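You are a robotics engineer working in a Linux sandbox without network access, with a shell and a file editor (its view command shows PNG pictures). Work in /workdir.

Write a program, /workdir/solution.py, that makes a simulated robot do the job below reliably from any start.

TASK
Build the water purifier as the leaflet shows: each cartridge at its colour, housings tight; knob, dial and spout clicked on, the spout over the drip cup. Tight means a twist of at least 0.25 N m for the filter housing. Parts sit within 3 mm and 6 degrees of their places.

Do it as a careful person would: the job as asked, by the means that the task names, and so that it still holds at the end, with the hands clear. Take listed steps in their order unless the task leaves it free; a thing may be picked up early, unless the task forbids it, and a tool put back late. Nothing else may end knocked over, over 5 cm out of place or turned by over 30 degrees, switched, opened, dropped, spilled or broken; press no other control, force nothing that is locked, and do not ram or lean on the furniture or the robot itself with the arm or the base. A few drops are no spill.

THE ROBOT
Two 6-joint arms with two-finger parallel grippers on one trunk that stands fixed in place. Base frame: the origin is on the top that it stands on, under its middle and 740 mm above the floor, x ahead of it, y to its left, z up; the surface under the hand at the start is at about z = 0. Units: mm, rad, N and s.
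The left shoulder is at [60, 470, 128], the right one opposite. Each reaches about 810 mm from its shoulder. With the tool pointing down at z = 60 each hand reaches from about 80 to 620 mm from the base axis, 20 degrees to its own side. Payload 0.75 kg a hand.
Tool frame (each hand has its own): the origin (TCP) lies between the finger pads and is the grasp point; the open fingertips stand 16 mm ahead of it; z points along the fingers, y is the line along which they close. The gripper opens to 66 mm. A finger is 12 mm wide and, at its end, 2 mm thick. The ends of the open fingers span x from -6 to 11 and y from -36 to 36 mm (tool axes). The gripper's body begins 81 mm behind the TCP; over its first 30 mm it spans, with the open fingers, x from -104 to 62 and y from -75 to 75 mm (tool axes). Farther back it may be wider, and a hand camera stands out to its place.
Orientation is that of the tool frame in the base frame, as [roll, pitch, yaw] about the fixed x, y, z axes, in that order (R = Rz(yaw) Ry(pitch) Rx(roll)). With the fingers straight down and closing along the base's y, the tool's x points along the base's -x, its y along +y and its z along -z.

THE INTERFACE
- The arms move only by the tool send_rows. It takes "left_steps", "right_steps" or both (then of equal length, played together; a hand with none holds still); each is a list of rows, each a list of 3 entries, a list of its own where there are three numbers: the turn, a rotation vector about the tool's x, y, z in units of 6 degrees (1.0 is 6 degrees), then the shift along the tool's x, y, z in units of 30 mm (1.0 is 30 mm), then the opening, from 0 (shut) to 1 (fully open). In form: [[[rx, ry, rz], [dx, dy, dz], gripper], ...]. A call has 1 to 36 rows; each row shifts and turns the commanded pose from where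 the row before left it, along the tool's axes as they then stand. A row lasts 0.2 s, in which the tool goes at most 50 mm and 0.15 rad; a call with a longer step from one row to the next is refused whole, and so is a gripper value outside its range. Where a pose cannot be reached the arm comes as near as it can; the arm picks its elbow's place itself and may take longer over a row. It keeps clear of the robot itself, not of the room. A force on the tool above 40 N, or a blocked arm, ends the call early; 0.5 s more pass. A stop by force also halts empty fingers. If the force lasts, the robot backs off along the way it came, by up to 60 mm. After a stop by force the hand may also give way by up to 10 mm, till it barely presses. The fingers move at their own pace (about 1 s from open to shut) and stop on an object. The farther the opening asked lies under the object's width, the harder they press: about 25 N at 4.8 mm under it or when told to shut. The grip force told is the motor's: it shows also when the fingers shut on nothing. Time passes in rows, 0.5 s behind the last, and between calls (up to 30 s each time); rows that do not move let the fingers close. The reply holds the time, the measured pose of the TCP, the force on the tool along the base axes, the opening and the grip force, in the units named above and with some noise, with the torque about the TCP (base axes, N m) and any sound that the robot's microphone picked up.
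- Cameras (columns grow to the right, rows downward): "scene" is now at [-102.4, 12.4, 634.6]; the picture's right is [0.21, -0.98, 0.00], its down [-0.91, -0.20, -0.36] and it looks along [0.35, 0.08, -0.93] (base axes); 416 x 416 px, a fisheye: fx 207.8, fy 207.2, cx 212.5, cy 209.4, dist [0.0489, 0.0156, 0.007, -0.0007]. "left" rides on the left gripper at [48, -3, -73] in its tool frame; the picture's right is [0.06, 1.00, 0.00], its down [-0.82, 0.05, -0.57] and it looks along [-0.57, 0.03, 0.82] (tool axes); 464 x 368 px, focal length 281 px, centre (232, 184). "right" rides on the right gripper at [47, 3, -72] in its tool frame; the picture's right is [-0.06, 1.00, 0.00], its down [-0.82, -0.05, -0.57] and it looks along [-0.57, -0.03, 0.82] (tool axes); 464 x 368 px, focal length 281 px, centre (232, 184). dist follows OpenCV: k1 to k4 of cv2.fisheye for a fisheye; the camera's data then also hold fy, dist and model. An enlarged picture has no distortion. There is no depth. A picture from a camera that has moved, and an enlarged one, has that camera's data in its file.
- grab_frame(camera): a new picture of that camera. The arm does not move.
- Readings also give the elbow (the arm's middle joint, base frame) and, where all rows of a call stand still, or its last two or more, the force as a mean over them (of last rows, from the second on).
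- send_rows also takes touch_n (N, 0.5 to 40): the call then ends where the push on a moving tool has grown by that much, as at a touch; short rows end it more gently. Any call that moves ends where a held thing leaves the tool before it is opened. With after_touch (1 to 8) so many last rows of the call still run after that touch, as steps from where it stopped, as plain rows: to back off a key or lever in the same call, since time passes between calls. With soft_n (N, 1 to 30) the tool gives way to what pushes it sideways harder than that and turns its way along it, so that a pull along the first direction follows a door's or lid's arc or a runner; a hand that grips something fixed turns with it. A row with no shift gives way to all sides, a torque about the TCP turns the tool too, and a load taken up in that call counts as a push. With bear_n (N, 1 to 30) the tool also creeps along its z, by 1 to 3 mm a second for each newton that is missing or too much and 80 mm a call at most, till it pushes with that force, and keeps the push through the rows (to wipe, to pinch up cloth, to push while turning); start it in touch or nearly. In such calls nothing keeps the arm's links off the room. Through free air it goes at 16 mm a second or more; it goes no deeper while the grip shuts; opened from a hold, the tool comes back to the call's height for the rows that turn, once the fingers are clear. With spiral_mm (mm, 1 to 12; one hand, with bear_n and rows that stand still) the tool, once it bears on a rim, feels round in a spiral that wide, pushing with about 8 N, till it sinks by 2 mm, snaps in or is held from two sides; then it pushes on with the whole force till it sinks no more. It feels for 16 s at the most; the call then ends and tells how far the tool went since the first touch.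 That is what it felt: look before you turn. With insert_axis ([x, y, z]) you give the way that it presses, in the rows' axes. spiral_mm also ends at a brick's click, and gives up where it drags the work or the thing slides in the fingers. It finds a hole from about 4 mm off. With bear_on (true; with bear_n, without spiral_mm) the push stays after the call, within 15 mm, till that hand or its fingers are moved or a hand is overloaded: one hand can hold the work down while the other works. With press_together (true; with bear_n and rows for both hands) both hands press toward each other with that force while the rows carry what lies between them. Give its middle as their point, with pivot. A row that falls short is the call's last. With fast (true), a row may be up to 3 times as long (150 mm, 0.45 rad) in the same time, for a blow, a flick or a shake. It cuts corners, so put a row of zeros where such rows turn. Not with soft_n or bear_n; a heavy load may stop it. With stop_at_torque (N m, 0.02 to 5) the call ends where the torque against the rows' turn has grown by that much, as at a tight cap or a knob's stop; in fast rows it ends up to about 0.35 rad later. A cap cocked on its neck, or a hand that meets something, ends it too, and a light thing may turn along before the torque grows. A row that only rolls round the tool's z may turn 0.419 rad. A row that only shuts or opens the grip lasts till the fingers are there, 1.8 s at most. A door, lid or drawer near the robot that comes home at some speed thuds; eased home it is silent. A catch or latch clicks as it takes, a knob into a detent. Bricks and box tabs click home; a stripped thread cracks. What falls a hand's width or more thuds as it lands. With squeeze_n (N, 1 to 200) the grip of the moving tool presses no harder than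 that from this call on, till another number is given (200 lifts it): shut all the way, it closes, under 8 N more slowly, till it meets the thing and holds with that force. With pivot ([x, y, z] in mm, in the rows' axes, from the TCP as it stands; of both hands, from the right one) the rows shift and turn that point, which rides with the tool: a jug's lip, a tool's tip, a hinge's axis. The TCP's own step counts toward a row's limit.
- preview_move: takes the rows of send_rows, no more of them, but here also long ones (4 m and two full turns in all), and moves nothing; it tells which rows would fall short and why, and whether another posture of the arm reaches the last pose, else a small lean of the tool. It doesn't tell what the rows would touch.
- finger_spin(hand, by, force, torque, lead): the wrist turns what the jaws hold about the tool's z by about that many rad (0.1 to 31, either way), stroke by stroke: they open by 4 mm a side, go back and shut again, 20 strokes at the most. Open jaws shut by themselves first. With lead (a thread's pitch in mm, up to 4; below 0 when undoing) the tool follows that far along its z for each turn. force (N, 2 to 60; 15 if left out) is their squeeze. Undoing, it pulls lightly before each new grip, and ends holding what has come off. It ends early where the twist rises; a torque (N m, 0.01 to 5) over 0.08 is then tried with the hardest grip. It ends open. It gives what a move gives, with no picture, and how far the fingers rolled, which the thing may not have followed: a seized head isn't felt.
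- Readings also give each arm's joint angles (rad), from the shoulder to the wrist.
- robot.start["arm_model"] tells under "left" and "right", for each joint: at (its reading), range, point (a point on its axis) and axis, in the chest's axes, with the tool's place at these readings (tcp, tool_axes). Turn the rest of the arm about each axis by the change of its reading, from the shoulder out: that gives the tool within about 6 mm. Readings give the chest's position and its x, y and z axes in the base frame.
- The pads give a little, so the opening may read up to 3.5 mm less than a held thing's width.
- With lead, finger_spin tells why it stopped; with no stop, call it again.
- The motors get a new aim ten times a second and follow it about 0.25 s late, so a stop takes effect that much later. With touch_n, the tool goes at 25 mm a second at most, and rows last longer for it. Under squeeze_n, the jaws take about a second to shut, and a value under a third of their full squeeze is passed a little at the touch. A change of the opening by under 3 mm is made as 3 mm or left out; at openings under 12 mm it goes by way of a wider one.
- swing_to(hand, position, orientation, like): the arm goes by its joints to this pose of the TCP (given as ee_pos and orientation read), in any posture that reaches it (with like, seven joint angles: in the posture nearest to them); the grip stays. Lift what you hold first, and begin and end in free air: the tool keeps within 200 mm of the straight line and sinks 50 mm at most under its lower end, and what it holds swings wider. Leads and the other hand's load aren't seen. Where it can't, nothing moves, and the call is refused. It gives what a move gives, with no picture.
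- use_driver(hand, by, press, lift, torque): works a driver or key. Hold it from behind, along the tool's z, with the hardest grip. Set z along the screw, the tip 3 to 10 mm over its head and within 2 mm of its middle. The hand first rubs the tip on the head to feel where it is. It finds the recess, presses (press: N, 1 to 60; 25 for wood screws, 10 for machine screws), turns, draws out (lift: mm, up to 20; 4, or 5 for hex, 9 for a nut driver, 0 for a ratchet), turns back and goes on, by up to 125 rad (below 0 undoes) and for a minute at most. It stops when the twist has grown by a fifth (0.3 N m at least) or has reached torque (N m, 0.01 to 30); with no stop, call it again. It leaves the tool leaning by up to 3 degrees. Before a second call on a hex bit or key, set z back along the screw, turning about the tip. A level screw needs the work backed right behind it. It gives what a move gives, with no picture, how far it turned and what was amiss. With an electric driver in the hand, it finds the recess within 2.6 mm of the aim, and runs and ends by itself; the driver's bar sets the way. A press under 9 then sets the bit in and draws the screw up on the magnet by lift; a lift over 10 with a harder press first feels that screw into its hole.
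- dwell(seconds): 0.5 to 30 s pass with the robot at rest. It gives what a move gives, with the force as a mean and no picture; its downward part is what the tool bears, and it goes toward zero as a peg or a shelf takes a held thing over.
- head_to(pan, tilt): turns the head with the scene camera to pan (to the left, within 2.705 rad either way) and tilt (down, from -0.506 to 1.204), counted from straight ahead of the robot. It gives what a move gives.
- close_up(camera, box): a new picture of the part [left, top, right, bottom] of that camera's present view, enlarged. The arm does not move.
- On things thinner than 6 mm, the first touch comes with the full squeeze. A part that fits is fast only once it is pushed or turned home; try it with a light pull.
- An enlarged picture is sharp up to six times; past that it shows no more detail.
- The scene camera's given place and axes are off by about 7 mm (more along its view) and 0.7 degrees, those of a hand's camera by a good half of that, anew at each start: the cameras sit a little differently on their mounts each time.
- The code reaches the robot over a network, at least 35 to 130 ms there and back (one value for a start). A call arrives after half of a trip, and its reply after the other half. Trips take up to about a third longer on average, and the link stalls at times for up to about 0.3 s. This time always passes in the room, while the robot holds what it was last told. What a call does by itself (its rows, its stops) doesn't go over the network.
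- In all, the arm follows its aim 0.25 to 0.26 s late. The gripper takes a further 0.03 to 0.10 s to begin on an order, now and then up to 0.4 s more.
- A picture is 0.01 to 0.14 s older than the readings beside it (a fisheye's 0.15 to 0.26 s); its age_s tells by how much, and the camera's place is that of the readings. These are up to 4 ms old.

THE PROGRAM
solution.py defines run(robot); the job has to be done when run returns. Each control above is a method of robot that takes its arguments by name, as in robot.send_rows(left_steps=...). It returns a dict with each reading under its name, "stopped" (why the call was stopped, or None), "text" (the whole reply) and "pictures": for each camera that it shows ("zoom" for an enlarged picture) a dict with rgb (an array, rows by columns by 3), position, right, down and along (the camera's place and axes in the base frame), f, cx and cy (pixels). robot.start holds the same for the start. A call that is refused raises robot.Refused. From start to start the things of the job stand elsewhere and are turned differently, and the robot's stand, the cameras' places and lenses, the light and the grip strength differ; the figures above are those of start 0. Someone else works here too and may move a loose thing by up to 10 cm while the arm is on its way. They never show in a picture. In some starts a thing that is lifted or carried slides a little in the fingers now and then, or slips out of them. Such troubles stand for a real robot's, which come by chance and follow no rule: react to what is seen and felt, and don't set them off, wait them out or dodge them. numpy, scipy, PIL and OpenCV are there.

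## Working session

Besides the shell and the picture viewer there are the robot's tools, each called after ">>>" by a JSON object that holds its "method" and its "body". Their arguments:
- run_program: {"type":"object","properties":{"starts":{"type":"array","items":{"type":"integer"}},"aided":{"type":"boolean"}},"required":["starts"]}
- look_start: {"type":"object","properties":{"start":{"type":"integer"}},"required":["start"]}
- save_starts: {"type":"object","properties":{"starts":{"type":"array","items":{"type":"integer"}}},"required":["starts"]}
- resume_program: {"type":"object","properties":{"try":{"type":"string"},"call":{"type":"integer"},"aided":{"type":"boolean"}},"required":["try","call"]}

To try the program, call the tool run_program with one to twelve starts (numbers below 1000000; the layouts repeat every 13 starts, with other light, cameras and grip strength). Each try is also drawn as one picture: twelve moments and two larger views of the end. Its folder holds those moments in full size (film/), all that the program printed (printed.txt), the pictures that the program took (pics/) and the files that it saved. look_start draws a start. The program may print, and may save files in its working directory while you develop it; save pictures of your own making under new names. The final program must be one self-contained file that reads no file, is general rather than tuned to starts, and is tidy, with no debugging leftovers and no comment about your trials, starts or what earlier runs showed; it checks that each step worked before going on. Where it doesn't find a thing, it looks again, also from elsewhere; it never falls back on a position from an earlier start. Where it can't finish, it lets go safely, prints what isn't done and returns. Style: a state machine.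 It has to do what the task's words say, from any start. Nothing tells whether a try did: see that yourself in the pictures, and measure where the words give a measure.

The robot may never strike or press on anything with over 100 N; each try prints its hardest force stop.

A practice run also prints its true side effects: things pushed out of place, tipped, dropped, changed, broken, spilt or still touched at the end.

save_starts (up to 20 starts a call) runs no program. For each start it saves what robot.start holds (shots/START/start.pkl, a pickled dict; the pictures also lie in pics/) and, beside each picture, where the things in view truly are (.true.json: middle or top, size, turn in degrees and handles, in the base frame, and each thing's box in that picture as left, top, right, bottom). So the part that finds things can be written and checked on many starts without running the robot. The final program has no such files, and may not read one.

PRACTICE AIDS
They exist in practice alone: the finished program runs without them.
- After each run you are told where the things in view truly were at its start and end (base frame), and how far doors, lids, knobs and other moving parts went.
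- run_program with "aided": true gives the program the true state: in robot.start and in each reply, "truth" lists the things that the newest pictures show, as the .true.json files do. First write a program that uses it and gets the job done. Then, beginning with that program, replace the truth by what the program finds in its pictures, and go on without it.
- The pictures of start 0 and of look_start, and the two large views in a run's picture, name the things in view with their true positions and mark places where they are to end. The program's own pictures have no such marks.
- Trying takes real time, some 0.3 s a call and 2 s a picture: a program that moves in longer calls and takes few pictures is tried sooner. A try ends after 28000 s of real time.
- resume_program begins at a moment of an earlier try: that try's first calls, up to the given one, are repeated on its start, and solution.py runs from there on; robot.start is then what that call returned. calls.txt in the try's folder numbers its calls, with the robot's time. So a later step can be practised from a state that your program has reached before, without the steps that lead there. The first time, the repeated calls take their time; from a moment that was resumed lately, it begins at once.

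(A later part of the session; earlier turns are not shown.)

```bash
cd /workdir/dev; cat src/40_arm.py
```

```text
# -------------------------------------------------------------------- arms

UPPER_ARM, ELBOW_BEND = np.hypot(300, 59.55), np.arctan2(59.55, 300)
FOREARM, HAND = 300.0, 199.7
FULL_OPENING = 66.0
WAIST_LIMIT = 1.34  # farther inward the shoulder meets the trunk
TOOL_IN_LINK = np.array([[0.0, 0, 1], [0, 1, 0], [-1, 0, 0]])
POINTING_DOWN = np.diag([-1.0, 1, -1])
PINCH = np.array([3.0, 0.0, 16.0])  # the middle between the fingertips, in the tool's frame


class Trouble(Exception):
    """A step did not work; the state machine decides what to try next."""


def tool_axes(bearing, lean):
    """Fingers level with each other, pointing down and leaning toward the bearing."""
    return turn(2, bearing) @ turn(1, -np.asarray(lean, float)) @ POINTING_DOWN


def hand_points(opening):
    """Points on the hand's surface in the tool's frame; the fingers come first."""
    fingers = []
    for z, back, front, inner, outer in ((16, -2, 8.5, 0, 2), (6, -6, 11, 0.5, 6.5), (-6, -10, 14, 1, 11),
                                         (-20, -15, 18, 2, 16), (-34, -21, 22, 3, 21), (-48, -26, 27, 3, 24),
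                                         (-64, -22, 22, 3, 24)):
        fingers += [(x, side * (opening / 2 + y), z) for side in (-1, 1) for x in (back, (back + front) / 2, front)
                    for y in (inner, outer)]
    bar = grid((-21, 1, 23), np.linspace(-75, 75, 9), (-72, -102))
    camera = grid((26, 42, 62), (-9, 9), (-71, -92))
    block = [(x, y, z) for x, z in ((-36, -80), (-62, -103), (-78, -96), (-95, -89), (-113, -118), (-72, -137))
             for y in (-22, 0, 22)]
    wrist = [(33 * np.cos(a), 33 * np.sin(a), z) for z in (-125, -160, -195, -225) for a in np.arange(6) * 60 * DEG]
    return np.concatenate([fingers, bar, camera, block, wrist])


class Arm:
    """One arm with its camera. Joints and poses are the true ones unless named as read or aimed."""

    def __init__(self, rig, side):
        self.rig, self.side = rig, side
        start = rig.reading
        model = start["arm_model"][side]
        self.sign = np.sign(model["axis"][0][2])
        self.shoulder = self.told_shoulder = np.add(model["point"][1], start["chest position"])
        self.limits = np.delete(model["range"], 2, 0)
        self.limits[0] = np.clip(self.limits[0], -2.0, WAIST_LIMIT)
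        self.offsets = np.zeros(6)
        picture = start["pictures"][side]
        self.told_mount = inverse(self.read_pose) @ camera_pose(picture)
        self.mount = self.told_mount
        self.focal = picture["f"]
        self.size = np.array(picture["rgb"].shape[1::-1])
        self.jaw = 1.0
        self.aim = self.read_joints
        self.aim_known = False
        self.bias, self.play = np.zeros((2, 6))

    # kinematics

    def links(self, q):
        """The elbow, the wrist and the tool's pose."""
        q = np.moveaxis(np.asarray(q, float), -1, 0)
        waist = turn(2, self.sign * q[0])
        elbow = self.shoulder + (waist @ turn(1, q[1] + ELBOW_BEND))[..., 2] * UPPER_ARM
        forearm = waist @ turn(1, q[1] + q[2] - np.pi / 2)
        wrist = elbow + forearm[..., 0] * FOREARM
        hand = forearm @ turn(0, self.sign * q[3]) @ turn(1, q[4]) @ turn(0, self.sign * q[5])
        return elbow, wrist, pose_of(hand @ TOOL_IN_LINK, wrist + hand[..., 0] * HAND)

    def forward(self, q):
        return self.links(q)[2]

    def told(self, q):
        """The tool's pose as the robot reckons it from read joints."""
        return shifted(self.forward(q), self.told_shoulder - self.shoulder)

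    def solve(self, pose):
        """Joints for tool poses, and how much room (rad) they leave to every limit; below 0: out of reach."""
        d = pose[..., :3, 3] - pose[..., :3, 2] * HAND - self.shoulder
        reach = np.linalg.norm(d, axis=-1)
        waist = np.arctan2(d[..., 1], d[..., 0])
        raised = np.arccos(np.clip((UPPER_ARM ** 2 + reach ** 2 - FOREARM ** 2) / (2 * UPPER_ARM * reach), -1, 1))
        bent = np.arccos(np.clip((reach ** 2 - UPPER_ARM ** 2 - FOREARM ** 2) / (2 * UPPER_ARM * FOREARM), -1, 1))
        shoulder = np.arctan2(np.hypot(d[..., 0], d[..., 1]), d[..., 2]) - raised - ELBOW_BEND
        elbow = bent + ELBOW_BEND
        forearm = turn(2, waist) @ turn(1, shoulder + elbow - np.pi / 2)
        m = np.swapaxes(forearm, -1, -2) @ pose[..., :3, :3] @ TOOL_IN_LINK.T
        q = np.stack([self.sign * waist, shoulder, elbow, self.sign * np.arctan2(m[..., 1, 0], -m[..., 2, 0]),
                      np.arccos(np.clip(m[..., 0, 0], -1, 1)), self.sign * np.arctan2(m[..., 0, 1], m[..., 0, 2])], -1)
        read = q - self.offsets
        room = np.minimum(read - self.limits[:, 0], self.limits[:, 1] - read).min(-1) - 0.04
        return q, np.min([room, bent - 0.2, np.minimum(q, read)[..., 4] - 0.2, 2.4 - np.abs(q[..., 3])], 0)

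    def joint_step(self, q, pose, target):
        """The small change of joints that moves the tool from the pose to the target."""
        scale = np.array([150, 150, 150, 1, 1, 1])
        here = self.forward(q)
        slopes = np.stack([step_between(here, t) for t in self.forward(q + 1e-5 * np.eye(6))], 1) * 1e5
        slopes *= scale[:, None]
        return np.linalg.solve(slopes.T @ slopes + 100 * np.eye(6), slopes.T @ (step_between(pose, target) * scale))

    # readings

    def reads(self, name):
        return self.rig.reading[f"{self.side}_{name}"]

    @property
    def read_pose(self):
        return pose_of(Rotation.from_euler("xyz", self.reads("orientation")).as_matrix(), self.reads("ee_pos"))

    @property
    def read_joints(self):
        q = np.delete(self.reads("joint angles"), 2)
        return q + self.joint_step(q, self.told(q), self.read_pose)

    @property
    def joints(self):
        return self.read_joints + self.offsets

    @property
    def pose(self):
        return self.forward(self.joints)

    @property
    def opening(self):
        return self.reads("grip_width")

    # motion

    def lag(self, q, way):
        """How far the aim must lead joints that move in the given ways, against weight and friction."""
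        elbow, wrist, _ = self.links(q)
        lever = np.linalg.norm(wrist[..., :2] - self.shoulder[:2], axis=-1)[..., None] / 1000
        sag = np.array([0, 2, -9, 0, -1, 0]) + lever * np.array([0, -42, 0, 0, 0, 0])
        friction = np.array([4, 4, 6, 2, 1.5, 2.5]) + lever * np.array([0, 14, 0, 0, 0, 0])
        return (sag + friction * way) / 1000 + self.bias + self.play * way

    def send(self, rows, **options):
        """Plays rows. Returns why they were stopped, or None."""
        self.rig.take(self.rig.robot.send_rows(**{f"{self.side}_steps": rows}, **options))
        reply = self.rig.reading
        return reply["stopped"] or ("out of reach" if "out of reach" in reply["text"] else None)

    def rest(self):
        """Aims the joints afresh at where they stand, after a call that left the aim unknown."""
        self.aim = self.read_joints
        aim = self.aim + self.lag(self.aim, 0)
        pose = self.told(aim)
        try:
            self.rig.take(self.rig.robot.swing_to(
                hand=self.side, position=pose[:3, 3].tolist(), like=np.insert(aim, 2, 0).tolist(),
                orientation=Rotation.from_matrix(pose[:3, :3]).as_euler("xyz").tolist()))
            self.aim, self.aim_known = aim, True
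        except self.rig.robot.Refused:
            self.aim_known = False

    def press(self, force, seconds=1.6, **options):
        """Bears straight down."""
        rows = [[[0, 0, 0], [0, 0, 0], self.jaw]] * int(seconds / 0.2)
        stopped = self.send(rows, bear_n=force, insert_axis=(-UP @ self.pose[:3, :3]).tolist(), **options)
        self.rest()
        return stopped

    def follow(self, path, learn=True, **options):
        """Plays a path of joints, one row each, and lets the joints rest at its end.
        Returns why it was stopped, or None."""
        last, way, aims = self.read_joints, np.zeros(6), [self.aim]
        for q in np.asarray(path) - self.offsets:
            moves = np.abs(q - last) > 7e-4
            way, last = np.where(moves, np.sign(q - last), way), np.where(moves, q, last)
            aims.append(last + self.lag(last, way))
        aims += [aims[-1]] * 2 + [last + self.lag(last, 0)]
        rows = []
        poses = self.forward(aims)
        for before, after in zip(poses, poses[1:]):
            step = step_between(np.eye(4), inverse(before) @ after)
            parts = int(max(np.linalg.norm(step[:3]) / 0.145, np.linalg.norm(step[3:]) / 48)) + 1
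            for i in range(parts):
                shift = rotation(-step[:3] * i / parts) @ step[3:] / parts
                rows.append([(step[:3] / parts / (6 * DEG)).tolist(), (shift / 30).tolist(), self.jaw])
        for some in np.array_split(np.arange(len(rows)), -(-len(rows) // 36)):
            stopped = self.send([rows[i] for i in some], **options)
            if stopped:
                self.rest()
                return stopped
        self.aim = aims[-1]
        if learn:
            miss = np.clip(last - self.read_joints, -0.008, 0.008) * np.abs(way)
            self.bias += 0.4 * miss
            self.play = np.clip(self.play + 0.2 * miss * way, -0.002, 0.005)
        return None

    def line(self, target, speed):
        """Joints along the straight way to a tool pose, a row's travel apart."""
        start = self.pose
        step = step_between(start, target)
        count = int(max(np.linalg.norm(step[3:]) / (speed * 0.2), np.linalg.norm(step[:3]) / 0.08)) + 1
        path, room = self.solve(nudged(start, np.arange(1, count + 1)[:, None] / count * step))
        if room.min() < -0.17 or np.abs(np.diff([self.joints, *path], axis=0)).max() > 0.8:
            raise Trouble("a straight move leaves the arm's reach")
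        return path

    def glide(self, target, speed=80):
        stopped = self.follow(self.line(target, speed))
        if stopped:
            raise Trouble(f"the {self.side} arm was stopped: {stopped}")

    def settle(self, target, within=0.8, point=PINCH, tries=8):
        """Works against the joints' friction till a point of the tool is where the target has it."""
        for _ in range(tries + 1):
            q = self.joints
            miss = carry(target, point) - carry(self.pose, point)
            askew = np.linalg.norm(step_between(self.pose, target)[:3]) > 0.015
            if np.linalg.norm(miss) < within and not askew or _ == tries:
                return np.linalg.norm(miss)
            step = self.joint_step(q, self.pose, target)
            if not askew:
                slopes = (self.forward(q + 1e-5 * np.eye(6)[:3]) - self.forward(q))[:, :3] @ np.r_[point, 1] * 1e5
                step = np.r_[np.linalg.solve(slopes @ slopes.T + 400 * np.eye(3), slopes @ miss), 0, 0, 0]
                step[np.abs(step) < 8e-4] = 0
            stopped = self.follow([q + step])
            say('  settle', askew, 'miss', miss, 'step', step * 1000, 'went', (self.joints - q) * 1000, 'aim-read', (self.aim - self.read_joints) * 1000, 'bias', self.bias * 1000, self.reads('contact_force'), self.reads('moment'))  #dev
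            if stopped:
                raise Trouble(f"the {self.side} arm was stopped: {stopped}")

    def travel(self, corners):
        """Runs through a list of joints, easing in and out."""
        corners = np.array(corners)
        dense = np.concatenate([np.linspace(a, b, 25, endpoint=False) for a, b in zip(corners, corners[1:])]
                               + [corners[-1:]])
        poses = self.forward(dense)
        shift = np.linalg.norm(np.diff(poses[:, :3, 3], axis=0), axis=1) / 42
        spin = Rotation.from_matrix(np.swapaxes(poses[:-1, :3, :3], 1, 2) @ poses[1:, :3, :3]).magnitude() / 0.13
        clock = np.r_[0, np.cumsum(np.max([shift, spin, np.abs(np.diff(dense, axis=0)).max(1) / 0.17], 0))]
        pace = np.ones(int(clock[-1]) + 3)
        pace[[0, -1]], pace[[1, -2]] = 0.3, np.minimum(pace[[1, -2]], 0.7)
        ticks = np.cumsum(pace) / pace.sum() * clock[-1]
        stopped = self.follow(np.stack([np.interp(ticks, clock, joint) for joint in dense.T], 1))
        if stopped:
            raise Trouble(f"the {self.side} arm was stopped: {stopped}")

    def set_jaw(self, opening, squeeze=200):
        self.jaw = float(np.clip(opening / FULL_OPENING, 0, 1))
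        self.send([[[0, 0, 0], [0, 0, 0], self.jaw]], squeeze_n=squeeze)

    # pictures

    def look(self, around=None, zoom=1.0):
        """A picture of the hand camera with the fingers masked; enlarged around a point if asked."""
        if around is None or zoom <= 1:
            picture = self.rig.robot.grab_frame(camera=self.side)["pictures"][self.side]
        else:
            c = carry(inverse(self.pose @ self.mount), around)
            half = self.size / 2 / zoom
            middle = np.clip(self.size / 2 + self.focal * c[:2] / max(c[2], 1), half, self.size - half)
            window = np.round(np.r_[middle - half, middle + half]).astype(int).tolist()
            picture = self.rig.robot.close_up(camera=self.side, box=window)["pictures"]["zoom"]
        read = camera_pose(picture) @ inverse(self.told_mount)
        self.rig.take({f"{self.side}_ee_pos": read[:3, 3],
                       f"{self.side}_orientation": Rotation.from_matrix(read[:3, :3]).as_euler("xyz")})
        pose = self.pose
        view = View(picture["rgb"], picture["f"], (picture["cx"], picture["cy"]), pose @ self.mount)
        for hull in Fingers(self.opening).hulls():
            view.cover(carry(pose, hull), 3 + view.f / 140)
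        return view


def camera_pose(picture):
    axes = np.stack([picture["right"], picture["down"], picture["along"]], 1)
    return pose_of(Rotation.from_matrix(axes).as_matrix(), picture["position"])


class Rig:
    """The robot and its newest readings."""

    def __init__(self, robot):
        self.robot = robot
        self.reading = dict(robot.start)
        self.sounds = []
        self.arms = [Arm(self, side) for side in ("left", "right")]

    def take(self, reply):
        self.reading.update(reply)
        for line in reply.get("text", "").splitlines():
            if line.startswith("heard:"):
                self.sounds += line[6:].replace(",", " ").split()
```

```bash
cd /workdir/dev; cat src/50_planning.py src/55_bench.py
```

```text
# ---------------------------------------------------------------- planning

TIP_POINTS, FINGER_POINTS = 24, 84  # so many of the hand's points lie on the fingertips and on the fingers
BACK_OFF = 60.0  # along the fingers, before a grasp and after a release
HOVER = 10.0  # under a part that waits over its place
LIFT = 25.0  # off the table


def clearance(points, solids, limit=26.0):
    """The least distance of each set of points (..., n, 3) from the solids, up to the limit."""
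    flat = points.reshape(-1, 3)
    least = np.full(len(flat), float(limit))
    x, y, z = np.ascontiguousarray(flat.T, np.float32)
    for solid in solids:
        reach = np.abs(solid.pose[:3, :3]) @ np.r_[solid.half[:1], solid.half[-2:]] + limit
        low, high = np.float32([solid.pose[:3, 3] - reach, solid.pose[:3, 3] + reach])
        near = np.flatnonzero((z < high[2]) & (x > low[0]) & (x < high[0]) & (y > low[1]) & (y < high[1]))
        if len(near):
            least[near] = np.minimum(least[near], solid.distance(flat[near]))
    return least.reshape(points.shape[:-1]).min(-1)


def surface_points(shape):
    """Points over the outside of a shape's cylinders."""
    points = []
    for solid in shape.solids:
        radius, half = solid.half
        rings = grid(np.arange(10) * 36 * DEG, np.linspace(-half, half, 2 + int(half / 10)))
        points.append(carry(solid.pose, np.c_[radius * np.cos(rings[:, 0]), radius * np.sin(rings[:, 0]), rings[:, 1]]))
    return np.concatenate(points)


def spread_over(poses, points):
    return points @ np.swapaxes(poses[..., :3, :3], -1, -2) + poses[..., None, :3, 3]


def arm_clearance(arm, q, points, solids, limit=26.0):
    """Room of the hand's points and of the arm's links from the solids and the table."""
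    elbow, wrist, tool = arm.links(q)
    hand = spread_over(tool, points)
    links = elbow[..., None, :] + np.linspace(0, 1, 8)[:, None] * (wrist - elbow)[..., None, :]
    return np.min([clearance(hand, solids, limit), hand[..., 2].min(-1), clearance(links, solids, limit + 38) - 38], 0)


def plan_path(arm, goal, points, solids, margin=35.0):
    """Corners of a way through joint space that keeps a margin, except near its own ends."""
    start = arm.joints
    ends = np.array([start, goal])
    end_room = arm_clearance(arm, ends, points, solids, margin + 5)
    end_points = spread_over(arm.forward(ends), points[::12])
    random = np.random.default_rng(0)

    def is_free(a, b):
        q = np.linspace(a, b, 3 + int(np.abs(b - a) @ (45, 45, 30, 16, 16, 9)))
        spots = spread_over(arm.forward(q), points[::12])
        gone = np.linalg.norm(spots[:, None] - end_points, axis=-1).max(-1)
        needed = np.minimum(margin, (end_room - 3 + 0.25 * np.maximum(gone - 20, 0)).min(1))
        return np.all(arm_clearance(arm, q, points, solids, margin + 5) >= needed)

    def raised(q, up, back):
        pose = arm.forward(q)
        inward = unit((arm.shoulder - pose[:3, 3]) * (1, 1, 0))
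        lifted, room = arm.solve(shifted(pose, up * UP + back * inward))
        return lifted if room > 0 and np.abs(lifted - q).max() < 1.2 else q - np.array([0, up / 520, 0, 0, 0, 0])

    if is_free(start, goal):
        return [start, goal]
    lifts = [(0, 0), (50, 0), (100, 0), (100, 50), (160, 0), (170, 70), (240, 50), (300, 100)]
    exits = [[(up, q) for up, back in lifts for q in [raised(end, up, back)] if not up or is_free(end, q)]
             for end in ends]
    for _, a, b in sorted(((i + j, a, b) for i, a in exits[0] for j, b in exits[1]), key=lambda way: way[0]):
        if is_free(a, b):
            return [start, a, b, goal]
    trees = [[[end, q] for _, q in found] for end, found in zip(ends, exits)]
    for attempt in range(500):
        grown, other = trees[attempt % 2], trees[1 - attempt % 2]
        branch = grown[random.integers(len(grown))]
        q = branch[-1] + random.normal((0, -0.1, 0, 0, 0, 0), (0.15, 0.15, 0.2, 0.2, 0.25, 0.4))
        if arm.solve(arm.forward(q))[1] < 0 or q[4] < 0.2 or not is_free(branch[-1], q):
            continue
        grown.append(branch + [q])
        for far in sorted(other, key=lambda way: way[-1][1])[:2]:
            if is_free(q, far[-1]):
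                way = grown[-1] + far[::-1]
                return way[::-1] if attempt % 2 else way
    if margin > 12:
        return plan_path(arm, goal, points, solids, margin / 2)
    raise Trouble("no free way for the arm")


def spread_for(kind, letting_go=False):
    """The opening with which the fingers come to a part or leave it."""
    return min(kind.width + (10 if kind.wall or letting_go else 20), FULL_OPENING)


def pinches(kind, hold):
    """Tool poses in a part's own frame for one way to take it, and their leans."""
    slim = hold.past == 0
    leans = np.array([0, 8, 16, 24, 31, 37, 43, 48] + ([] if slim else [56, 65, 75, 85, 95])) * DEG
    bearings, leans, aside = grid(np.arange(hold.sides) * 2 * np.pi / hold.sides, np.r_[leans, -leans[1:]],
                                  np.unique([-kind.wall, kind.wall])).T
    axes = tool_axes(bearings, leans)
    pads = PINCH - hold.past * UP + slim * 2.75 * np.sign(leans)[:, None] * X_AXIS + aside[:, None] * Y_AXIS
    heights = hold.height + slim * 2.5 * np.abs(np.sin(leans))
    return pose_of(axes, heights[:, None] * UP - (axes @ pads[..., None])[..., 0]), np.abs(leans)


@cache
def grasps_of(kind):
    """The tool poses in a part's own frame that keep the hand clear of the part, and what each costs."""
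    found, solids = [], kind.shape.solids
    for hold in kind.holds:
        grasps, leans = pinches(kind, hold)
        fits = clearance(spread_over(grasps, hand_points(kind.width)[FINGER_POINTS:]), solids) > 8
        if kind is SWAN_NECK:
            for distance in np.arange(0, BACK_OFF, 8):
                fits &= clearance(spread_over(backed(grasps, distance), hand_points(spread_for(kind))), solids) > 6
            flat = np.abs(grasps[:, 1, 1]) > 0.99
            for opening in (kind.width, kind.width + 12):
                fits &= flat | (clearance(spread_over(grasps, hand_points(opening)), solids[2:]) > 8)
        found.append((grasps[fits], hold.cost + (3.0 if kind.wall else 0.6) * leans[fits]))
    return [np.concatenate(column) for column in zip(*found)]


def backed(tool, distance=BACK_OFF):
    return shifted(tool, -distance * tool[..., :3, 2])


def stance_quality(arm, tools, rise, opening, solids):
    """How well the arm can stand at tool poses, come to them along the fingers and rise from
    them: from 0 to 2, or minus infinity if it cannot."""
    ways = np.stack([tools, backed(tools), shifted(tools, rise * UP), backed(tools, BACK_OFF / 2),
                     shifted(tools, rise / 2 * UP)], 1)
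    q, room = arm.solve(ways)
    room = room.min(1)
    able = (room > 0) & (np.ptp(q, axis=1).max(1) < 1.0)
    quality = np.full(len(tools), -np.inf)
    if able.any():
        points = hand_points(opening)
        tips = spread_over(shifted(tools[able], 6 * UP), points[:TIP_POINTS])
        tips = np.minimum(clearance(tips, solids), tips[..., 2].min(-1))
        rest = arm_clearance(arm, q[able], points[TIP_POINTS:], solids).min(1)
        twist = np.abs(q[able, 0, 3]) * 0.15 + np.abs(q[able, 0, 5]) * 0.05 + np.abs(tools[able, 2, 1])
        quality[able] = np.where((tips > 4) & (rest > 5),
                                 np.minimum(room[able] / 0.3, 1) ** 0.5 + np.minimum(rest / 25, 1) - twist, -np.inf)
    return quality


def stances(arm, kind, pose, grasps, rise, opening, solids):
    """For each grasp of a part at a pose: the best tool pose and its quality."""
    spins = np.eye(4)[None]
    if kind.shape.round:
        spins = pose_of(turn(2, np.arctan2(pose[2, 1], pose[2, 0]) + np.arange(0, 360, 6) * DEG))
    tools = pose @ spins @ grasps[:, None]
    quality = stance_quality(arm, tools.reshape(-1, 4, 4), rise, opening, solids).reshape(len(grasps), -1)
    best = quality.argmax(1)
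    return tools[np.arange(len(grasps)), best], quality.max(1)


# ------------------------------------------------------------------- bench

SPIN_STEP = 7.5 * DEG  # between the tool's poses along a screwing stroke
PITCH = 4.0
LOOSE = 62.0  # the opening at which the fingers go back round a housing
DETOUR = 0.4  # the merit that a stop on the way costs


def alike(shape, pose):
    """The poses that look the same and do as well as this one."""
    if shape in (RING, CARTRIDGE):
        return [pose, pose @ pose_of(turn(0, np.pi), UP * shape.height)][:1 if pose[2, 2] > 0.9 else 2]
    return [pose]


@dataclass
class Move:
    """One carrying of a part: the hand, the tool's poses at both ends, and where the part goes."""
    arm: Arm
    take: np.ndarray
    put: np.ndarray
    merit: float
    goal: np.ndarray = None
    final: bool = False


class Bench:
    """What is known of the table and of the things on it."""

    def __init__(self, arms, base):
        self.arms, self.base = arms, base
        self.parts = leaflet_steps()
        self.stands = {}  # the poses of the rings' board and of the spout's block
        self.fixtures = [box((-150, -50, 0), (25, 50, 700)), cylinder(62, 0, 20)]
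        self.fixtures += [cylinder(118, 0, 20, arm.told_shoulder[:2]) for arm in arms]
        self.fixtures += [cylinder(70, 0, 160, arm.told_shoulder[:2]) for arm in arms]

    def solids(self, *without):
        solids = [solid.placed(pose) for shape, pose in [(BASE, self.base), *self.stands.items()]
                  for solid in shape.solids]
        return solids + self.fixtures + [solid for part in self.parts
                                         if part.pose is not None and part not in without for solid in part.solids]

    def floor(self, spots):
        """The height of the top on which a thing would lie at each of the spots."""
        heights = np.zeros(len(spots))
        for shape, pose, height in ((BASE, self.base, DECK), (RING_BOARD, self.stands.get(RING_BOARD), RIBS)):
            if pose is not None:
                heights[(np.abs((spots - pose[:2, 3]) @ pose[:2, :2]) < shape.half).all(1)] = height
        return heights

    def move_base(self, base):
        for part in self.parts:
            if part.home:
                part.pose = base @ inverse(self.base) @ part.pose
        self.base = base

    def entry(self, part, pose):
        """How far a part at this pose has to rise to come off what it sits on."""
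        seats = [(self.base @ other.seat)[:3, 3] - pose[:3, 3] for other in self.parts if other.kind is part.kind]
        heights = [seat[2] + part.kind.entry for seat in seats if np.linalg.norm(seat[:2]) < 12]
        if part.kind is SWAN_NECK and pose[2, 2] > 0.9 and pose[2, 3] > 6:
            heights = heights or [25.0]
        return max(heights + [0.0])

    def options(self, part, pose, letting_go=False):
        """Per arm: for each grasp of the part at this pose, the best tool pose and its quality."""
        rise = max(self.entry(part, pose) + HOVER, LIFT)
        return [stances(arm, part.kind, pose, grasps_of(part.kind)[0], rise, spread_for(part.kind, letting_go),
                        self.solids(part)) for arm in self.arms]

    def best_move(self, kind, takes, puts):
        moves = []
        for arm, (take, a), (put, b) in zip(self.arms, takes, puts):
            merit = np.minimum(a, b) + 0.2 * np.maximum(a, b) - grasps_of(kind)[1]
            i = merit.argmax()
            moves.append(Move(arm, take[i], put[i], merit[i]))
        return max(moves, key=lambda move: move.merit)

    def free_spots(self, part):
        """Poses in which the part could stand on the table for a change of hand or of grasp."""
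        spots = grid(np.arange(190, 520, 20.0), np.arange(-460, 461, 20.0))
        column = np.concatenate([np.repeat(spots[:, None], 2, 1), np.tile([[[5], [60]]], (len(spots), 1, 1))], -1)
        room = clearance(column, self.solids(part), 110) - part.kind.shape.radius
        chosen = []
        for i in np.argsort(np.abs(spots[:, 1]) / 8 - room):
            if room[i] > 22 and all(np.linalg.norm(spots[i] - other) > 75 for other in chosen):
                chosen.append(spots[i])
        turns = [0] if part.kind.shape.round else np.arange(0, 360, 60) * DEG
        return [pose_of(turn(2, angle), (*spot, 0)) for spot in chosen[:14] for angle in turns]

    def stops(self, part):
        """Where a part can wait on its way. The spout cannot stand, but it can swivel loosely on its stub."""
        if part.kind is not SWAN_NECK:
            return self.free_spots(part)
        return [self.base @ part.seat @ pose_of(turn(2, angle * DEG), 3 * UP) for angle in range(-45, 226, 15)]

    def plan(self, part):
        """The next carrying of a part: to its seat if a hand can do that well, else to a stop on the best way."""
        kind, seat = part.kind, self.base @ part.seat
        sources = [(other, pose, self.options(other, pose)) for other in self.parts
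                   if other.kind is kind and other.colour is part.colour and not other.home and other.pose is not None
                   for pose in alike(kind.shape, other.pose)]
        goals, puts, onward = [seat], [self.options(part, shifted(seat, UP * kind.drop), True)], np.array([np.inf])
        if max(self.best_move(kind, takes, puts[0]).merit for _, _, takes in sources) < 0.8:
            goals += self.stops(part)
            puts += [self.options(part, stop) for stop in goals[1:]]
            merits = np.array([[self.best_move(kind, a, b).merit for b in puts] for a in puts[1:]])
            onward = np.r_[np.inf, np.full(len(merits), -np.inf)]
            for _ in range(3 * bool(len(merits))):
                onward[1:] = (np.minimum(merits, onward) - DETOUR * (np.arange(len(goals)) > 0)).max(1)
        ways = [(min(move.merit, onward[i]) - DETOUR * (i > 0), move, i, other, pose)
                for other, pose, takes in sources for i, there in enumerate(puts)
                for move in [self.best_move(kind, takes, there)]]
        merit, move, i, other, pose = max(ways, key=lambda way: way[0] + 0.01 * max(way[1].merit, -9))
        if merit == -np.inf:
            raise Trouble(f"no hand can bring the {part.name} to its place")
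        other.pose, other.tumbled, part.tumbled = part.pose, part.tumbled, other.tumbled
        part.pose, move.goal, move.final = pose, goals[i], i == 0
        return move

    def plan_rest(self, part, arm, grip):
        """A way to stand a part that a hand holds on the table."""
        moves = []
        for spot in self.free_spots(part):
            (put,), (quality,) = stances(arm, part.kind, spot, inverse(grip)[None], LIFT,
                                         spread_for(part.kind, True), self.solids(part))
            moves.append(Move(arm, arm.pose, put, quality - np.linalg.norm(put - arm.pose) / 500, spot))
        move = max(moves, key=lambda move: move.merit, default=None)
        if move is None or move.merit == -np.inf:
            raise Trouble(f"there is no place to set the {part.name} down")
        return move

    def plan_stroke(self, part):
        """The hand and the row of tool poses that turn a housing farthest, as upright as they can."""
        seat = self.base @ part.seat
        solids = self.solids(part)
        top = seat[:3, 3] + UP * (BOWL.drop + HOUSING.height)
        bearings = -np.arange(0, 4 * np.pi, SPIN_STEP)
        points = hand_points(LOOSE)
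        ways = []
        for lean, depth in grid(np.array([0, 4, -4, 8, -8, 13, -13, 20, -20]) * DEG, (14, 26, 38, 50, 60)):
            tools = pose_of(tool_axes(bearings, lean), top - depth * UP)
            for arm in self.arms:
                q, room = arm.solve(tools)
                able = (room > 0) & (np.abs(q[:, 5] - arm.offsets[5]) < 2.9)
                if not able.any():
                    continue
                able &= arm_clearance(arm, arm.solve(shifted(tools, -BOWL.drop * UP))[0], points, solids) > 5
                able &= clearance(spread_over(tools, points[FINGER_POINTS:]),
                                  [cylinder(27, 0, top[2], top[:2])]) > 7
                joined = able[:-1] & able[1:] & (np.abs(np.diff(q, axis=0)).max(1) < 0.4)
                enters = arm.solve(shifted(tools, UP * (depth + 25)))[1] > -0.1
                for first in np.flatnonzero(able[:len(tools) // 2]):
                    count = np.argmin(np.r_[joined[first:first + 36], False])
                    merit = np.log(count + 0.01) - 5 * abs(lean) - depth / 80 + min(room[first], 0.2)
                    ways.append((merit, arm, tools[first:first + count + 1]))
        merit, arm, stroke = max(ways, key=lambda way: way[0], default=(0, None, []))
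        if len(stroke) < 5:
            raise Trouble(f"no hand can turn the {part.name}")
        return arm, stroke
```

```bash
cd /workdir/dev; cat src/60_survey.py src/65_scan.py
```

```text
# ------------------------------------------------------------- head camera

def fisheye_pixels(picture, points):
    c = carry(inverse(camera_pose(picture)), points)
    angle = np.arctan2(np.hypot(c[:, 0], c[:, 1]), c[:, 2])
    bent = angle * np.polyval([*picture["dist"][::-1], 1], angle ** 2)
    return (picture["cx"], picture["cy"]) + unit(c[:, :2]) * bent[:, None] * (picture["f"], picture["fy"])


class HeadCamera:
    """Joins enlarged pictures into one view that looks straight down from the head."""
    area = np.array([(-20.0, -720.0), (720.0, 660.0)])
    tile = 340.0

    def __init__(self, rig):
        self.rig = rig
        self.correction = np.eye(4)
        self.turn_to(0.0, 1.0)

    def turn_to(self, pan, tilt):
        self.rig.take(self.rig.robot.head_to(pan=pan, tilt=tilt))
        self.rig.take(self.rig.robot.dwell(seconds=0.5))
        self.wide = self.rig.robot.grab_frame(camera="scene")["pictures"]["scene"]

    def look(self, area=None):
        low, high = self.area if area is None else np.clip(area, *self.area)
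        camera = camera_pose(self.wide) @ self.correction
        eye = camera[:3, 3]
        size = np.ceil(high - low).astype(int)[::-1]
        overhead = pose_of(np.array([[0, -1, 0], [-1, 0, 0], [0, 0, -1]]), eye)
        centre = (high - eye[:2])[::-1]
        pixels = grid(np.arange(size[1]) + 0.5, np.arange(size[0]) + 0.5).reshape(size[1], size[0], 2)
        table = np.dstack([high - pixels, np.zeros(size[::-1])]).astype(np.float32)
        total, weights = np.zeros((size[1], size[0], 3), np.float32), np.zeros((size[1], size[0], 1), np.float32)
        counts = np.ceil((high - low) / (self.tile * 1.1)).astype(int)
        half = (high - low) / counts / 2
        middles = low + half * (1 + 2 * grid(*map(np.arange, counts)))
        for middle in middles[np.argsort(np.abs(middles[:, 1]) + 0.01 * middles[:, 0])]:
            corners = np.c_[middle + (half + 25) * grid((-1, 0, 1), (-1, 0, 1)), np.zeros(9)]
            outline = fisheye_pixels(self.wide, corners)
            side = min(np.ptp(outline, axis=0).max(), 300)
            corner = np.clip((outline.min(0) + outline.max(0) - side) / 2, 0, self.wide["rgb"].shape[0] - side)
            window = np.round(np.r_[corner, corner + side]).astype(int).tolist()
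            picture = self.rig.robot.close_up(camera="scene", box=window)["pictures"]["zoom"]
            tile = View(picture["rgb"], picture["f"], (picture["cx"], picture["cy"]), camera)
            spots = tile.project(table)[0].astype(np.float32)
            colours = cv2.remap(tile.rgb, spots - 0.5, None, cv2.INTER_CUBIC)
            border = np.minimum(spots, np.subtract(tile.rgb.shape[1::-1], spots)).min(-1, keepdims=True)
            weight = (np.clip(border - 3, 0, 60) ** 2).astype(np.float32)
            shared = (weight[..., 0] > 0) & (weights[..., 0] > 0)
            if shared.sum() > 500:
                colours *= np.median((total[shared] / weights[shared] + 1) / (colours[shared] + 1), axis=0)
            total += colours * weight
            weights += weight
        free = cv2.erode((weights[..., 0] > 0).astype(np.float32), np.ones((7, 7)))
        return View(total / np.maximum(weights, 1e-6), eye[2], centre, overhead, free)


def find_base(view):
    """The purifier's base in an overhead view, by its likeness to a white slab with labels and heads."""
    cell = 3.0
    grey = cv2.resize(view.rgb.min(2), None, fx=1 / cell, fy=1 / cell, interpolation=cv2.INTER_AREA)
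    grey = cv2.copyMakeBorder(grey, 40, 40, 40, 40, cv2.BORDER_CONSTANT, value=float(np.median(grey)))
    spots = -grid(span(62, 1), span(62, 1)) * cell * (1 - DECK / view.eye[2])
    found = []
    for yaw in np.arange(0, 360, 4) * DEG:
        p = spots @ turn(2, yaw)[:2, :2]
        shade = np.where((np.abs(p) < BASE.half).all(1), 1.0, 0.45)
        for head in BASE.heads:
            shade[np.linalg.norm(p - head[:2], axis=1) < 25] = 0.5
        for label in BASE.labels[1:]:
            shade[(np.abs(p - label[:2]) < (33, 8)).all(1)] = 0.2
        near = (np.abs(p) < np.add(BASE.half, 12)).all(1)
        pattern = ((shade - shade[near].mean()) * near).reshape(125, 125).astype(np.float32)
        likeness = cv2.matchTemplate(grey, pattern, cv2.TM_CCORR)
        row, column = np.unravel_index(likeness.argmax(), likeness.shape)
        ray = view.rays((np.array([column, row]) + 62.5 - 40) * cell)
        place = view.eye + ray * (DECK - view.eye[2]) / ray[2] - DECK * UP
        found.append((likeness.max(), pose_of(turn(2, yaw), place)))
    found.sort(key=lambda item: -item[0])
    fits = [fit_shape([view], BASE, pose, [0.015, 0.015, 0.1, 20, 20, 8], 9) for _, pose in found[:8]]
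    return max(fits, key=lambda fit: fit.found * fit.visible)


def level(pose, height=0.0):
    return pose_of(turn(2, heading(pose)), (*pose[:2, 3], height))


# ------------------------------------------------------------- calibration

class Calibration:
    """Finds the offsets of the joints and the cameras' true places from sightings of the
    purifier's base and of the fingers."""
    arm_spread = np.array([0.02, 0.006, 0.006, 0.06, 0.04, 0.06, 0.007, 0.007, 0.007, 4, 4, 6, 4, 2.5, 1.5])
    head_spread = np.array([0.012, 0.012, 0.012, 7, 7, 10])
    slack = np.array([0.003, 0.003, 0.003, 0.5, 0.5, 0.5])

    def __init__(self, arms, head, view, fit):
        self.arms, self.head = arms, head
        self.head_camera = camera_pose(head.wide)
        self.sightings = []
        self.first_base = self.base = level(fit.pose)
        self.state = np.zeros(39)
        self.add(None, None, self.head_camera @ head.correction, fit)

    def add(self, arm, joints, camera, fit):
        """Notes a fit: of the base, or of the fingers if an arm but no joints are given."""
        lever = np.eye(6)
        lever[3:, :3] = -np.cross(np.eye(3), fit.pose[:3, 3] - carry(camera, UP * 150))
        doubt = np.linalg.inv(fit.information / 4 + np.diag([1, 1, 1, 1e-4, 1e-4, 1e-4]))
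        if joints is not None:
            doubt += lever @ np.diag(self.slack ** 2) @ lever.T
        whiten = np.linalg.inv(np.linalg.cholesky(doubt))
        self.sightings.append((arm, joints, camera, fit.pose, whiten))

    def apply(self, state):
        for i, arm in enumerate(self.arms):
            x = state[15 * i:15 * i + 15] * self.arm_spread
            arm.offsets, arm.mount, arm.shoulder = x[:6], nudged(arm.told_mount, x[6:12]), arm.told_shoulder + x[12:]
        self.head.correction = inverse(self.head_camera) @ nudged(self.head_camera, state[30:36] * self.head_spread)
        self.base = nudged(self.first_base, np.r_[0, 0, state[36] * 0.1, state[37:] * 40, 0])

    def misses(self, state):
        self.apply(state)
        misses = [state]
        for arm, joints, camera, seen, whiten in self.sightings:
            if arm is None:
                relative = inverse(self.head_camera @ self.head.correction) @ self.base
            elif joints is None:
                relative = inverse(arm.mount)
            else:
                relative = inverse(arm.forward(joints + arm.offsets) @ arm.mount) @ self.base
            miss = whiten @ step_between(seen, camera @ relative)
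            misses.append(miss / (1 + miss @ miss / 40) ** 0.3)
        return np.concatenate(misses)

    def solve(self):
        self.state = least_squares(self.misses, self.state, max_nfev=12).x
        self.apply(self.state)

    def see_fingers(self, arm):
        picture = arm.rig.robot.grab_frame(camera=arm.side)["pictures"][arm.side]
        view = View(picture["rgb"], picture["f"], (picture["cx"], picture["cy"]), arm.mount)
        fingers = Fingers(arm.opening)
        guesses = pose_of(place=grid(span(14, 1.5), span(12, 1.5), span(18, 2)))
        fits = [fit_shape([view], fingers, pose, [0.007] * 3 + [6] * 3, 3, expected=np.eye(4))
                for pose in best_poses(view, fingers, guesses, 2.0, 3, 3)]
        fit = max(fits, key=lambda fit: fit.found)
        if fit.found > 0.7:
            self.add(arm, None, view.pose, fit)
        return fit.found > 0.7

    def see_base(self, arm, doubt):
        """Looks at the base from where the arm is; doubt is how far off (rad) the camera may point."""
        view = arm.look()
        turns = grid(span(doubt, 0.015), span(doubt, 0.015), span(doubt, 0.035)) @ view.pose[:3, :3].T
        about = pose_of(place=view.eye - 60 * view.pose[:3, 2])
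        guesses = about @ pose_of(rotation(turns)) @ inverse(about) @ self.base
        fits = [fit_shape([view], BASE, pose, [0.1] * 3 + [20] * 3, 7)
                for pose in best_poses(view, BASE, guesses, 2.0, 3, 6)]
        fit = max(fits, key=lambda fit: fit.found * fit.visible)
        good = fit.found > 0.6 and fit.visible > 0.25
        if good:
            self.add(arm, arm.read_joints, view.pose, fit)
            self.solve()
        return good


# ---------------------------------------------------------- finding things

def tones(view):
    """Per pixel: how much lighter and how much bluer it is than the bare table around it."""
    small = np.log(cv2.resize(view.rgb, None, fx=1 / 8, fy=1 / 8, interpolation=cv2.INTER_AREA).clip(4))
    shown = cv2.resize(view.free, small.shape[1::-1], interpolation=cv2.INTER_AREA)[..., None]
    table = np.median(small[shown[..., 0] > 0.9], axis=0)
    for reach, width in ((30, 0.2), (16, 0.1), (9, 0.06), (6, 0.05)):
        off = small - table
        unlike = (off ** 2 + 8 * (off - off.mean(2, keepdims=True)) ** 2).mean(2, keepdims=True)
        weight = shown * np.exp(-unlike / width ** 2)
        table = table + blurred(weight * off, reach) / (blurred(weight, reach)[..., None] + 0.01)
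    tone = np.log(blurred(view.rgb, 1.0).clip(4)) - cv2.resize(table, view.rgb.shape[1::-1])
    return np.dstack([tone.mean(2), tone[..., 2] - tone[..., 0]]).astype(np.float32)


def turned(pose, step, limit=360):
    return pose_of(turn(2, np.arange(0, limit, step) * DEG)) @ pose


def postures(shape):
    """The ways in which a shape rests on a level top over the origin: as it is laid out, and after a fall."""
    def resting(axes, height):
        return pose_of(axes, UP * height - axes @ shape.centre)

    if shape is SPOUT:
        return [], [turned(resting(turn(1, 3 * DEG) @ turn(0, side * np.pi / 2) @ turn(1, -np.pi / 2), 7.5), 6)
                    for side in (-1, 1)]
    upright, inverted = (resting(turn(0, angle), shape.height / 2)[None] for angle in (0, np.pi))
    lying = turned(resting(turn(1, np.pi / 2), shape.radius - 1), 7.5, 180 if shape is CARTRIDGE else 360)
    return {RING: ([upright], []), CARTRIDGE: ([upright], [lying]), HOUSING: ([lying, upright], [inverted])}.get(
        shape, ([upright], [inverted, lying]))


class Scan:
    """A picture of the table in which the things of the job are looked for."""
    spots = grid(np.arange(20, 700, 2.5), np.arange(-620, 621, 2.5))

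    def __init__(self, view, bench):
        self.view, self.bench = view, bench
        self.tones = tones(view)
        self.places = np.c_[self.spots, bench.floor(self.spots)]

    def coloured(self, colour):
        low, high = zip(*colour)
        return (cv2.inRange(self.tones, low, high) > 0) * self.view.free

    def seen(self, points, solids):
        """Which of the points the picture shows."""
        seen = self.view.shows(points)
        for solid in solids:
            seen &= ~solid.hides(points, self.view.eye, 0.0)
        return seen

    def judge(self, shape, colour, pose, others):
        """Fits a shape near a pose. Returns how well it matches (at most 1) and the fit."""
        fit = fit_shape([self.view], shape, pose, [0.004, 0.004, 0.08, 5, 5, 0.5], 4, others)
        samples = carry(fit.pose, shape.samples)
        seen = self.seen(samples, others)
        if not seen.any() or clearance(samples, others) < -4:
            return 0.0, fit
        share = look_up(self.coloured(colour), self.view.project(samples[seen])[0]).mean()
        return fit.found * min(share / 0.75, 1) * min(fit.visible / 0.7, 1) ** 0.5, fit

    def search(self, shape, colour, ways, others, places=None):
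        """The best match of a shape that rests in one of the given ways at one of the places."""
        places = self.places if places is None else places
        mask = self.coloured(colour)
        near = blurred(mask, 0.7 * shape.radius * self.view.f / self.view.eye[2])
        centres = places + UP * carry(ways[0], shape.centre)[2]
        keep = look_up(near, self.view.project(centres)[0]) > 0.06
        keep[keep] = clearance(centres[keep, None], others) > 0
        poses = []
        for way in ways:
            pixels = self.view.project(places[keep, None] + carry(way, shape.samples[::2]))[0]
            poses.append(shifted(way, places[keep][look_up(mask, pixels).mean(1) > 0.4]))
        guesses = best_poses(self.view, shape, np.concatenate(poses), 1.5 if len(ways) == 1 else 2.0, 12, 6)
        return max((self.judge(shape, colour, pose, others) for pose in guesses),
                   key=lambda match: match[0], default=(0.0, None))

    def find_leaflet(self):
        """The leaflet as a leaning card and the stand behind it, by its lower edge."""
        bright = cv2.morphologyEx(self.coloured(PALE), cv2.MORPH_OPEN, np.ones((3, 3))).astype(np.uint8)
        outline = self.view.project(carry(self.bench.base, grid((-166, 166), (-79, 79), (0, DECK))))[0]
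        cv2.fillConvexPoly(bright, cv2.convexHull(outline.astype(np.int32)), 0)
        _, labels, stats, _ = cv2.connectedComponentsWithStats(bright)
        card = labels == 1 + np.argmax((stats[1:, cv2.CC_STAT_TOP] < 8) * stats[1:, cv2.CC_STAT_AREA])
        columns = np.flatnonzero(card.any(0))
        rays = self.view.rays(np.c_[columns, len(card) - card[::-1, columns].argmax(0)])
        edge = self.view.eye - rays * self.view.eye[2] / rays[:, 2:]
        slope = theilslopes(edge[:, 0], edge[:, 1])[0]
        offset = np.median(edge[:, 0] - slope * edge[:, 1])
        edge = edge[np.abs(edge[:, 0] - slope * edge[:, 1] - offset) < 6, 1]
        middle, half = (edge.min() + edge.max()) / 2, np.ptp(edge) / 2 + 5
        foot = pose_of(turn(2, -np.arctan(slope)), (offset + slope * middle, middle, 0))
        return [box((0, -half, -5), (150, half, 320)).placed(foot @ pose_of(turn(1, 30 * DEG)))]

    def find_base(self):
        """Follows the base if it has been shifted."""
        bench = self.bench
        for steps in (np.zeros((1, 6)), grid([0], [0], span(0.5, 0.025), span(120, 4), span(120, 4), [0])):
            for pose in best_poses(self.view, BASE, nudged(bench.base, steps), 2.5, 3, 10):
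                on_it = [solid.placed(pose @ inverse(bench.base))
                         for part in bench.parts if part.home for solid in part.solids]
                fit = fit_shape([self.view], BASE, pose, [0.002, 0.002, 0.03, 6, 6, 0.5], 6, on_it)
                if fit.found > 0.55:
                    if np.linalg.norm(step_between(bench.base, fit.pose) * (150, 150, 150, 1, 1, 1)) > 2.5:
                        bench.move_base(level(fit.pose))
                    return
        raise Trouble("the base is not to be seen")

    def find_stand(self, shape):
        """Finds the rings' board or the spout's block, unless it is still where it was."""
        stands = self.bench.stands
        known = stands.pop(shape, None)
        others = self.bench.solids(*(part for part in self.bench.parts if not part.home))
        if known is None or self.judge(shape, WOOD, known, others)[0] < 0.25:
            score, fit = self.search(shape, WOOD, turned(np.eye(4), 4, 180), others, self.places[::3] * (1, 1, 0))
            known = fit.pose if score > 0.25 else known
        if known is not None:
            stands[shape] = known
        self.places = np.c_[self.spots, self.bench.floor(self.spots)]

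    def still_there(self, part):
        """Whether a part lies where it is thought to, or may lie hidden there."""
        others = self.bench.solids(part)
        score, fit = self.judge(part.kind.shape, part.colour, part.pose, others)
        hidden = self.seen(carry(part.pose, part.kind.shape.samples), others).mean() < 0.5
        return hidden or score > 0.35 and np.linalg.norm(step_between(part.pose, fit.pose)[3:]) < 8

    def find_part(self, part):
        """Looks for a part all over the picture."""
        shape, others = part.kind.shape, self.bench.solids(part)
        usual, fallen = ([(ways, None) for ways in group] for group in postures(shape))
        if shape is SPOUT and PEG_BLOCK in self.bench.stands:
            around = self.bench.stands[PEG_BLOCK][:3, 3] + grid(span(24, 2), span(24, 2), [0])
            usual = [(turned(pose_of(SPOUT_ON_PEG[:3, :3], UP * SPOUT_ON_PEG[2, 3]), 5), around)]
        best = 0.4
        for searches, needed in ((usual, 0.42), (fallen, 0.55)):
            if part.pose is not None and not part.tumbled:
                break
            for ways, places in searches:
                score, fit = self.search(shape, part.colour, ways, others, places)
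                say('   search', part.name, '%.2f' % score, fit and (fit.pose[:3, 3], round(fit.pose[2, 2]), float(round(fit.found, 2)), float(round(fit.visible, 2))))  #dev
                if score > max(best, needed):
                    best, part.pose = score, fit.pose

    def find_parts(self):
        """Checks the loose parts that are known and looks for the others, the tall ones first."""
        loose = [part for part in self.bench.parts if not part.home]
        for part in loose:
            if part.pose is not None and not self.still_there(part):
                part.pose = None
        for part in sorted(loose, key=lambda part: (part.kind is not FILTER, -part.kind.shape.size)):
            if part.pose is None:
                self.find_part(part)
```

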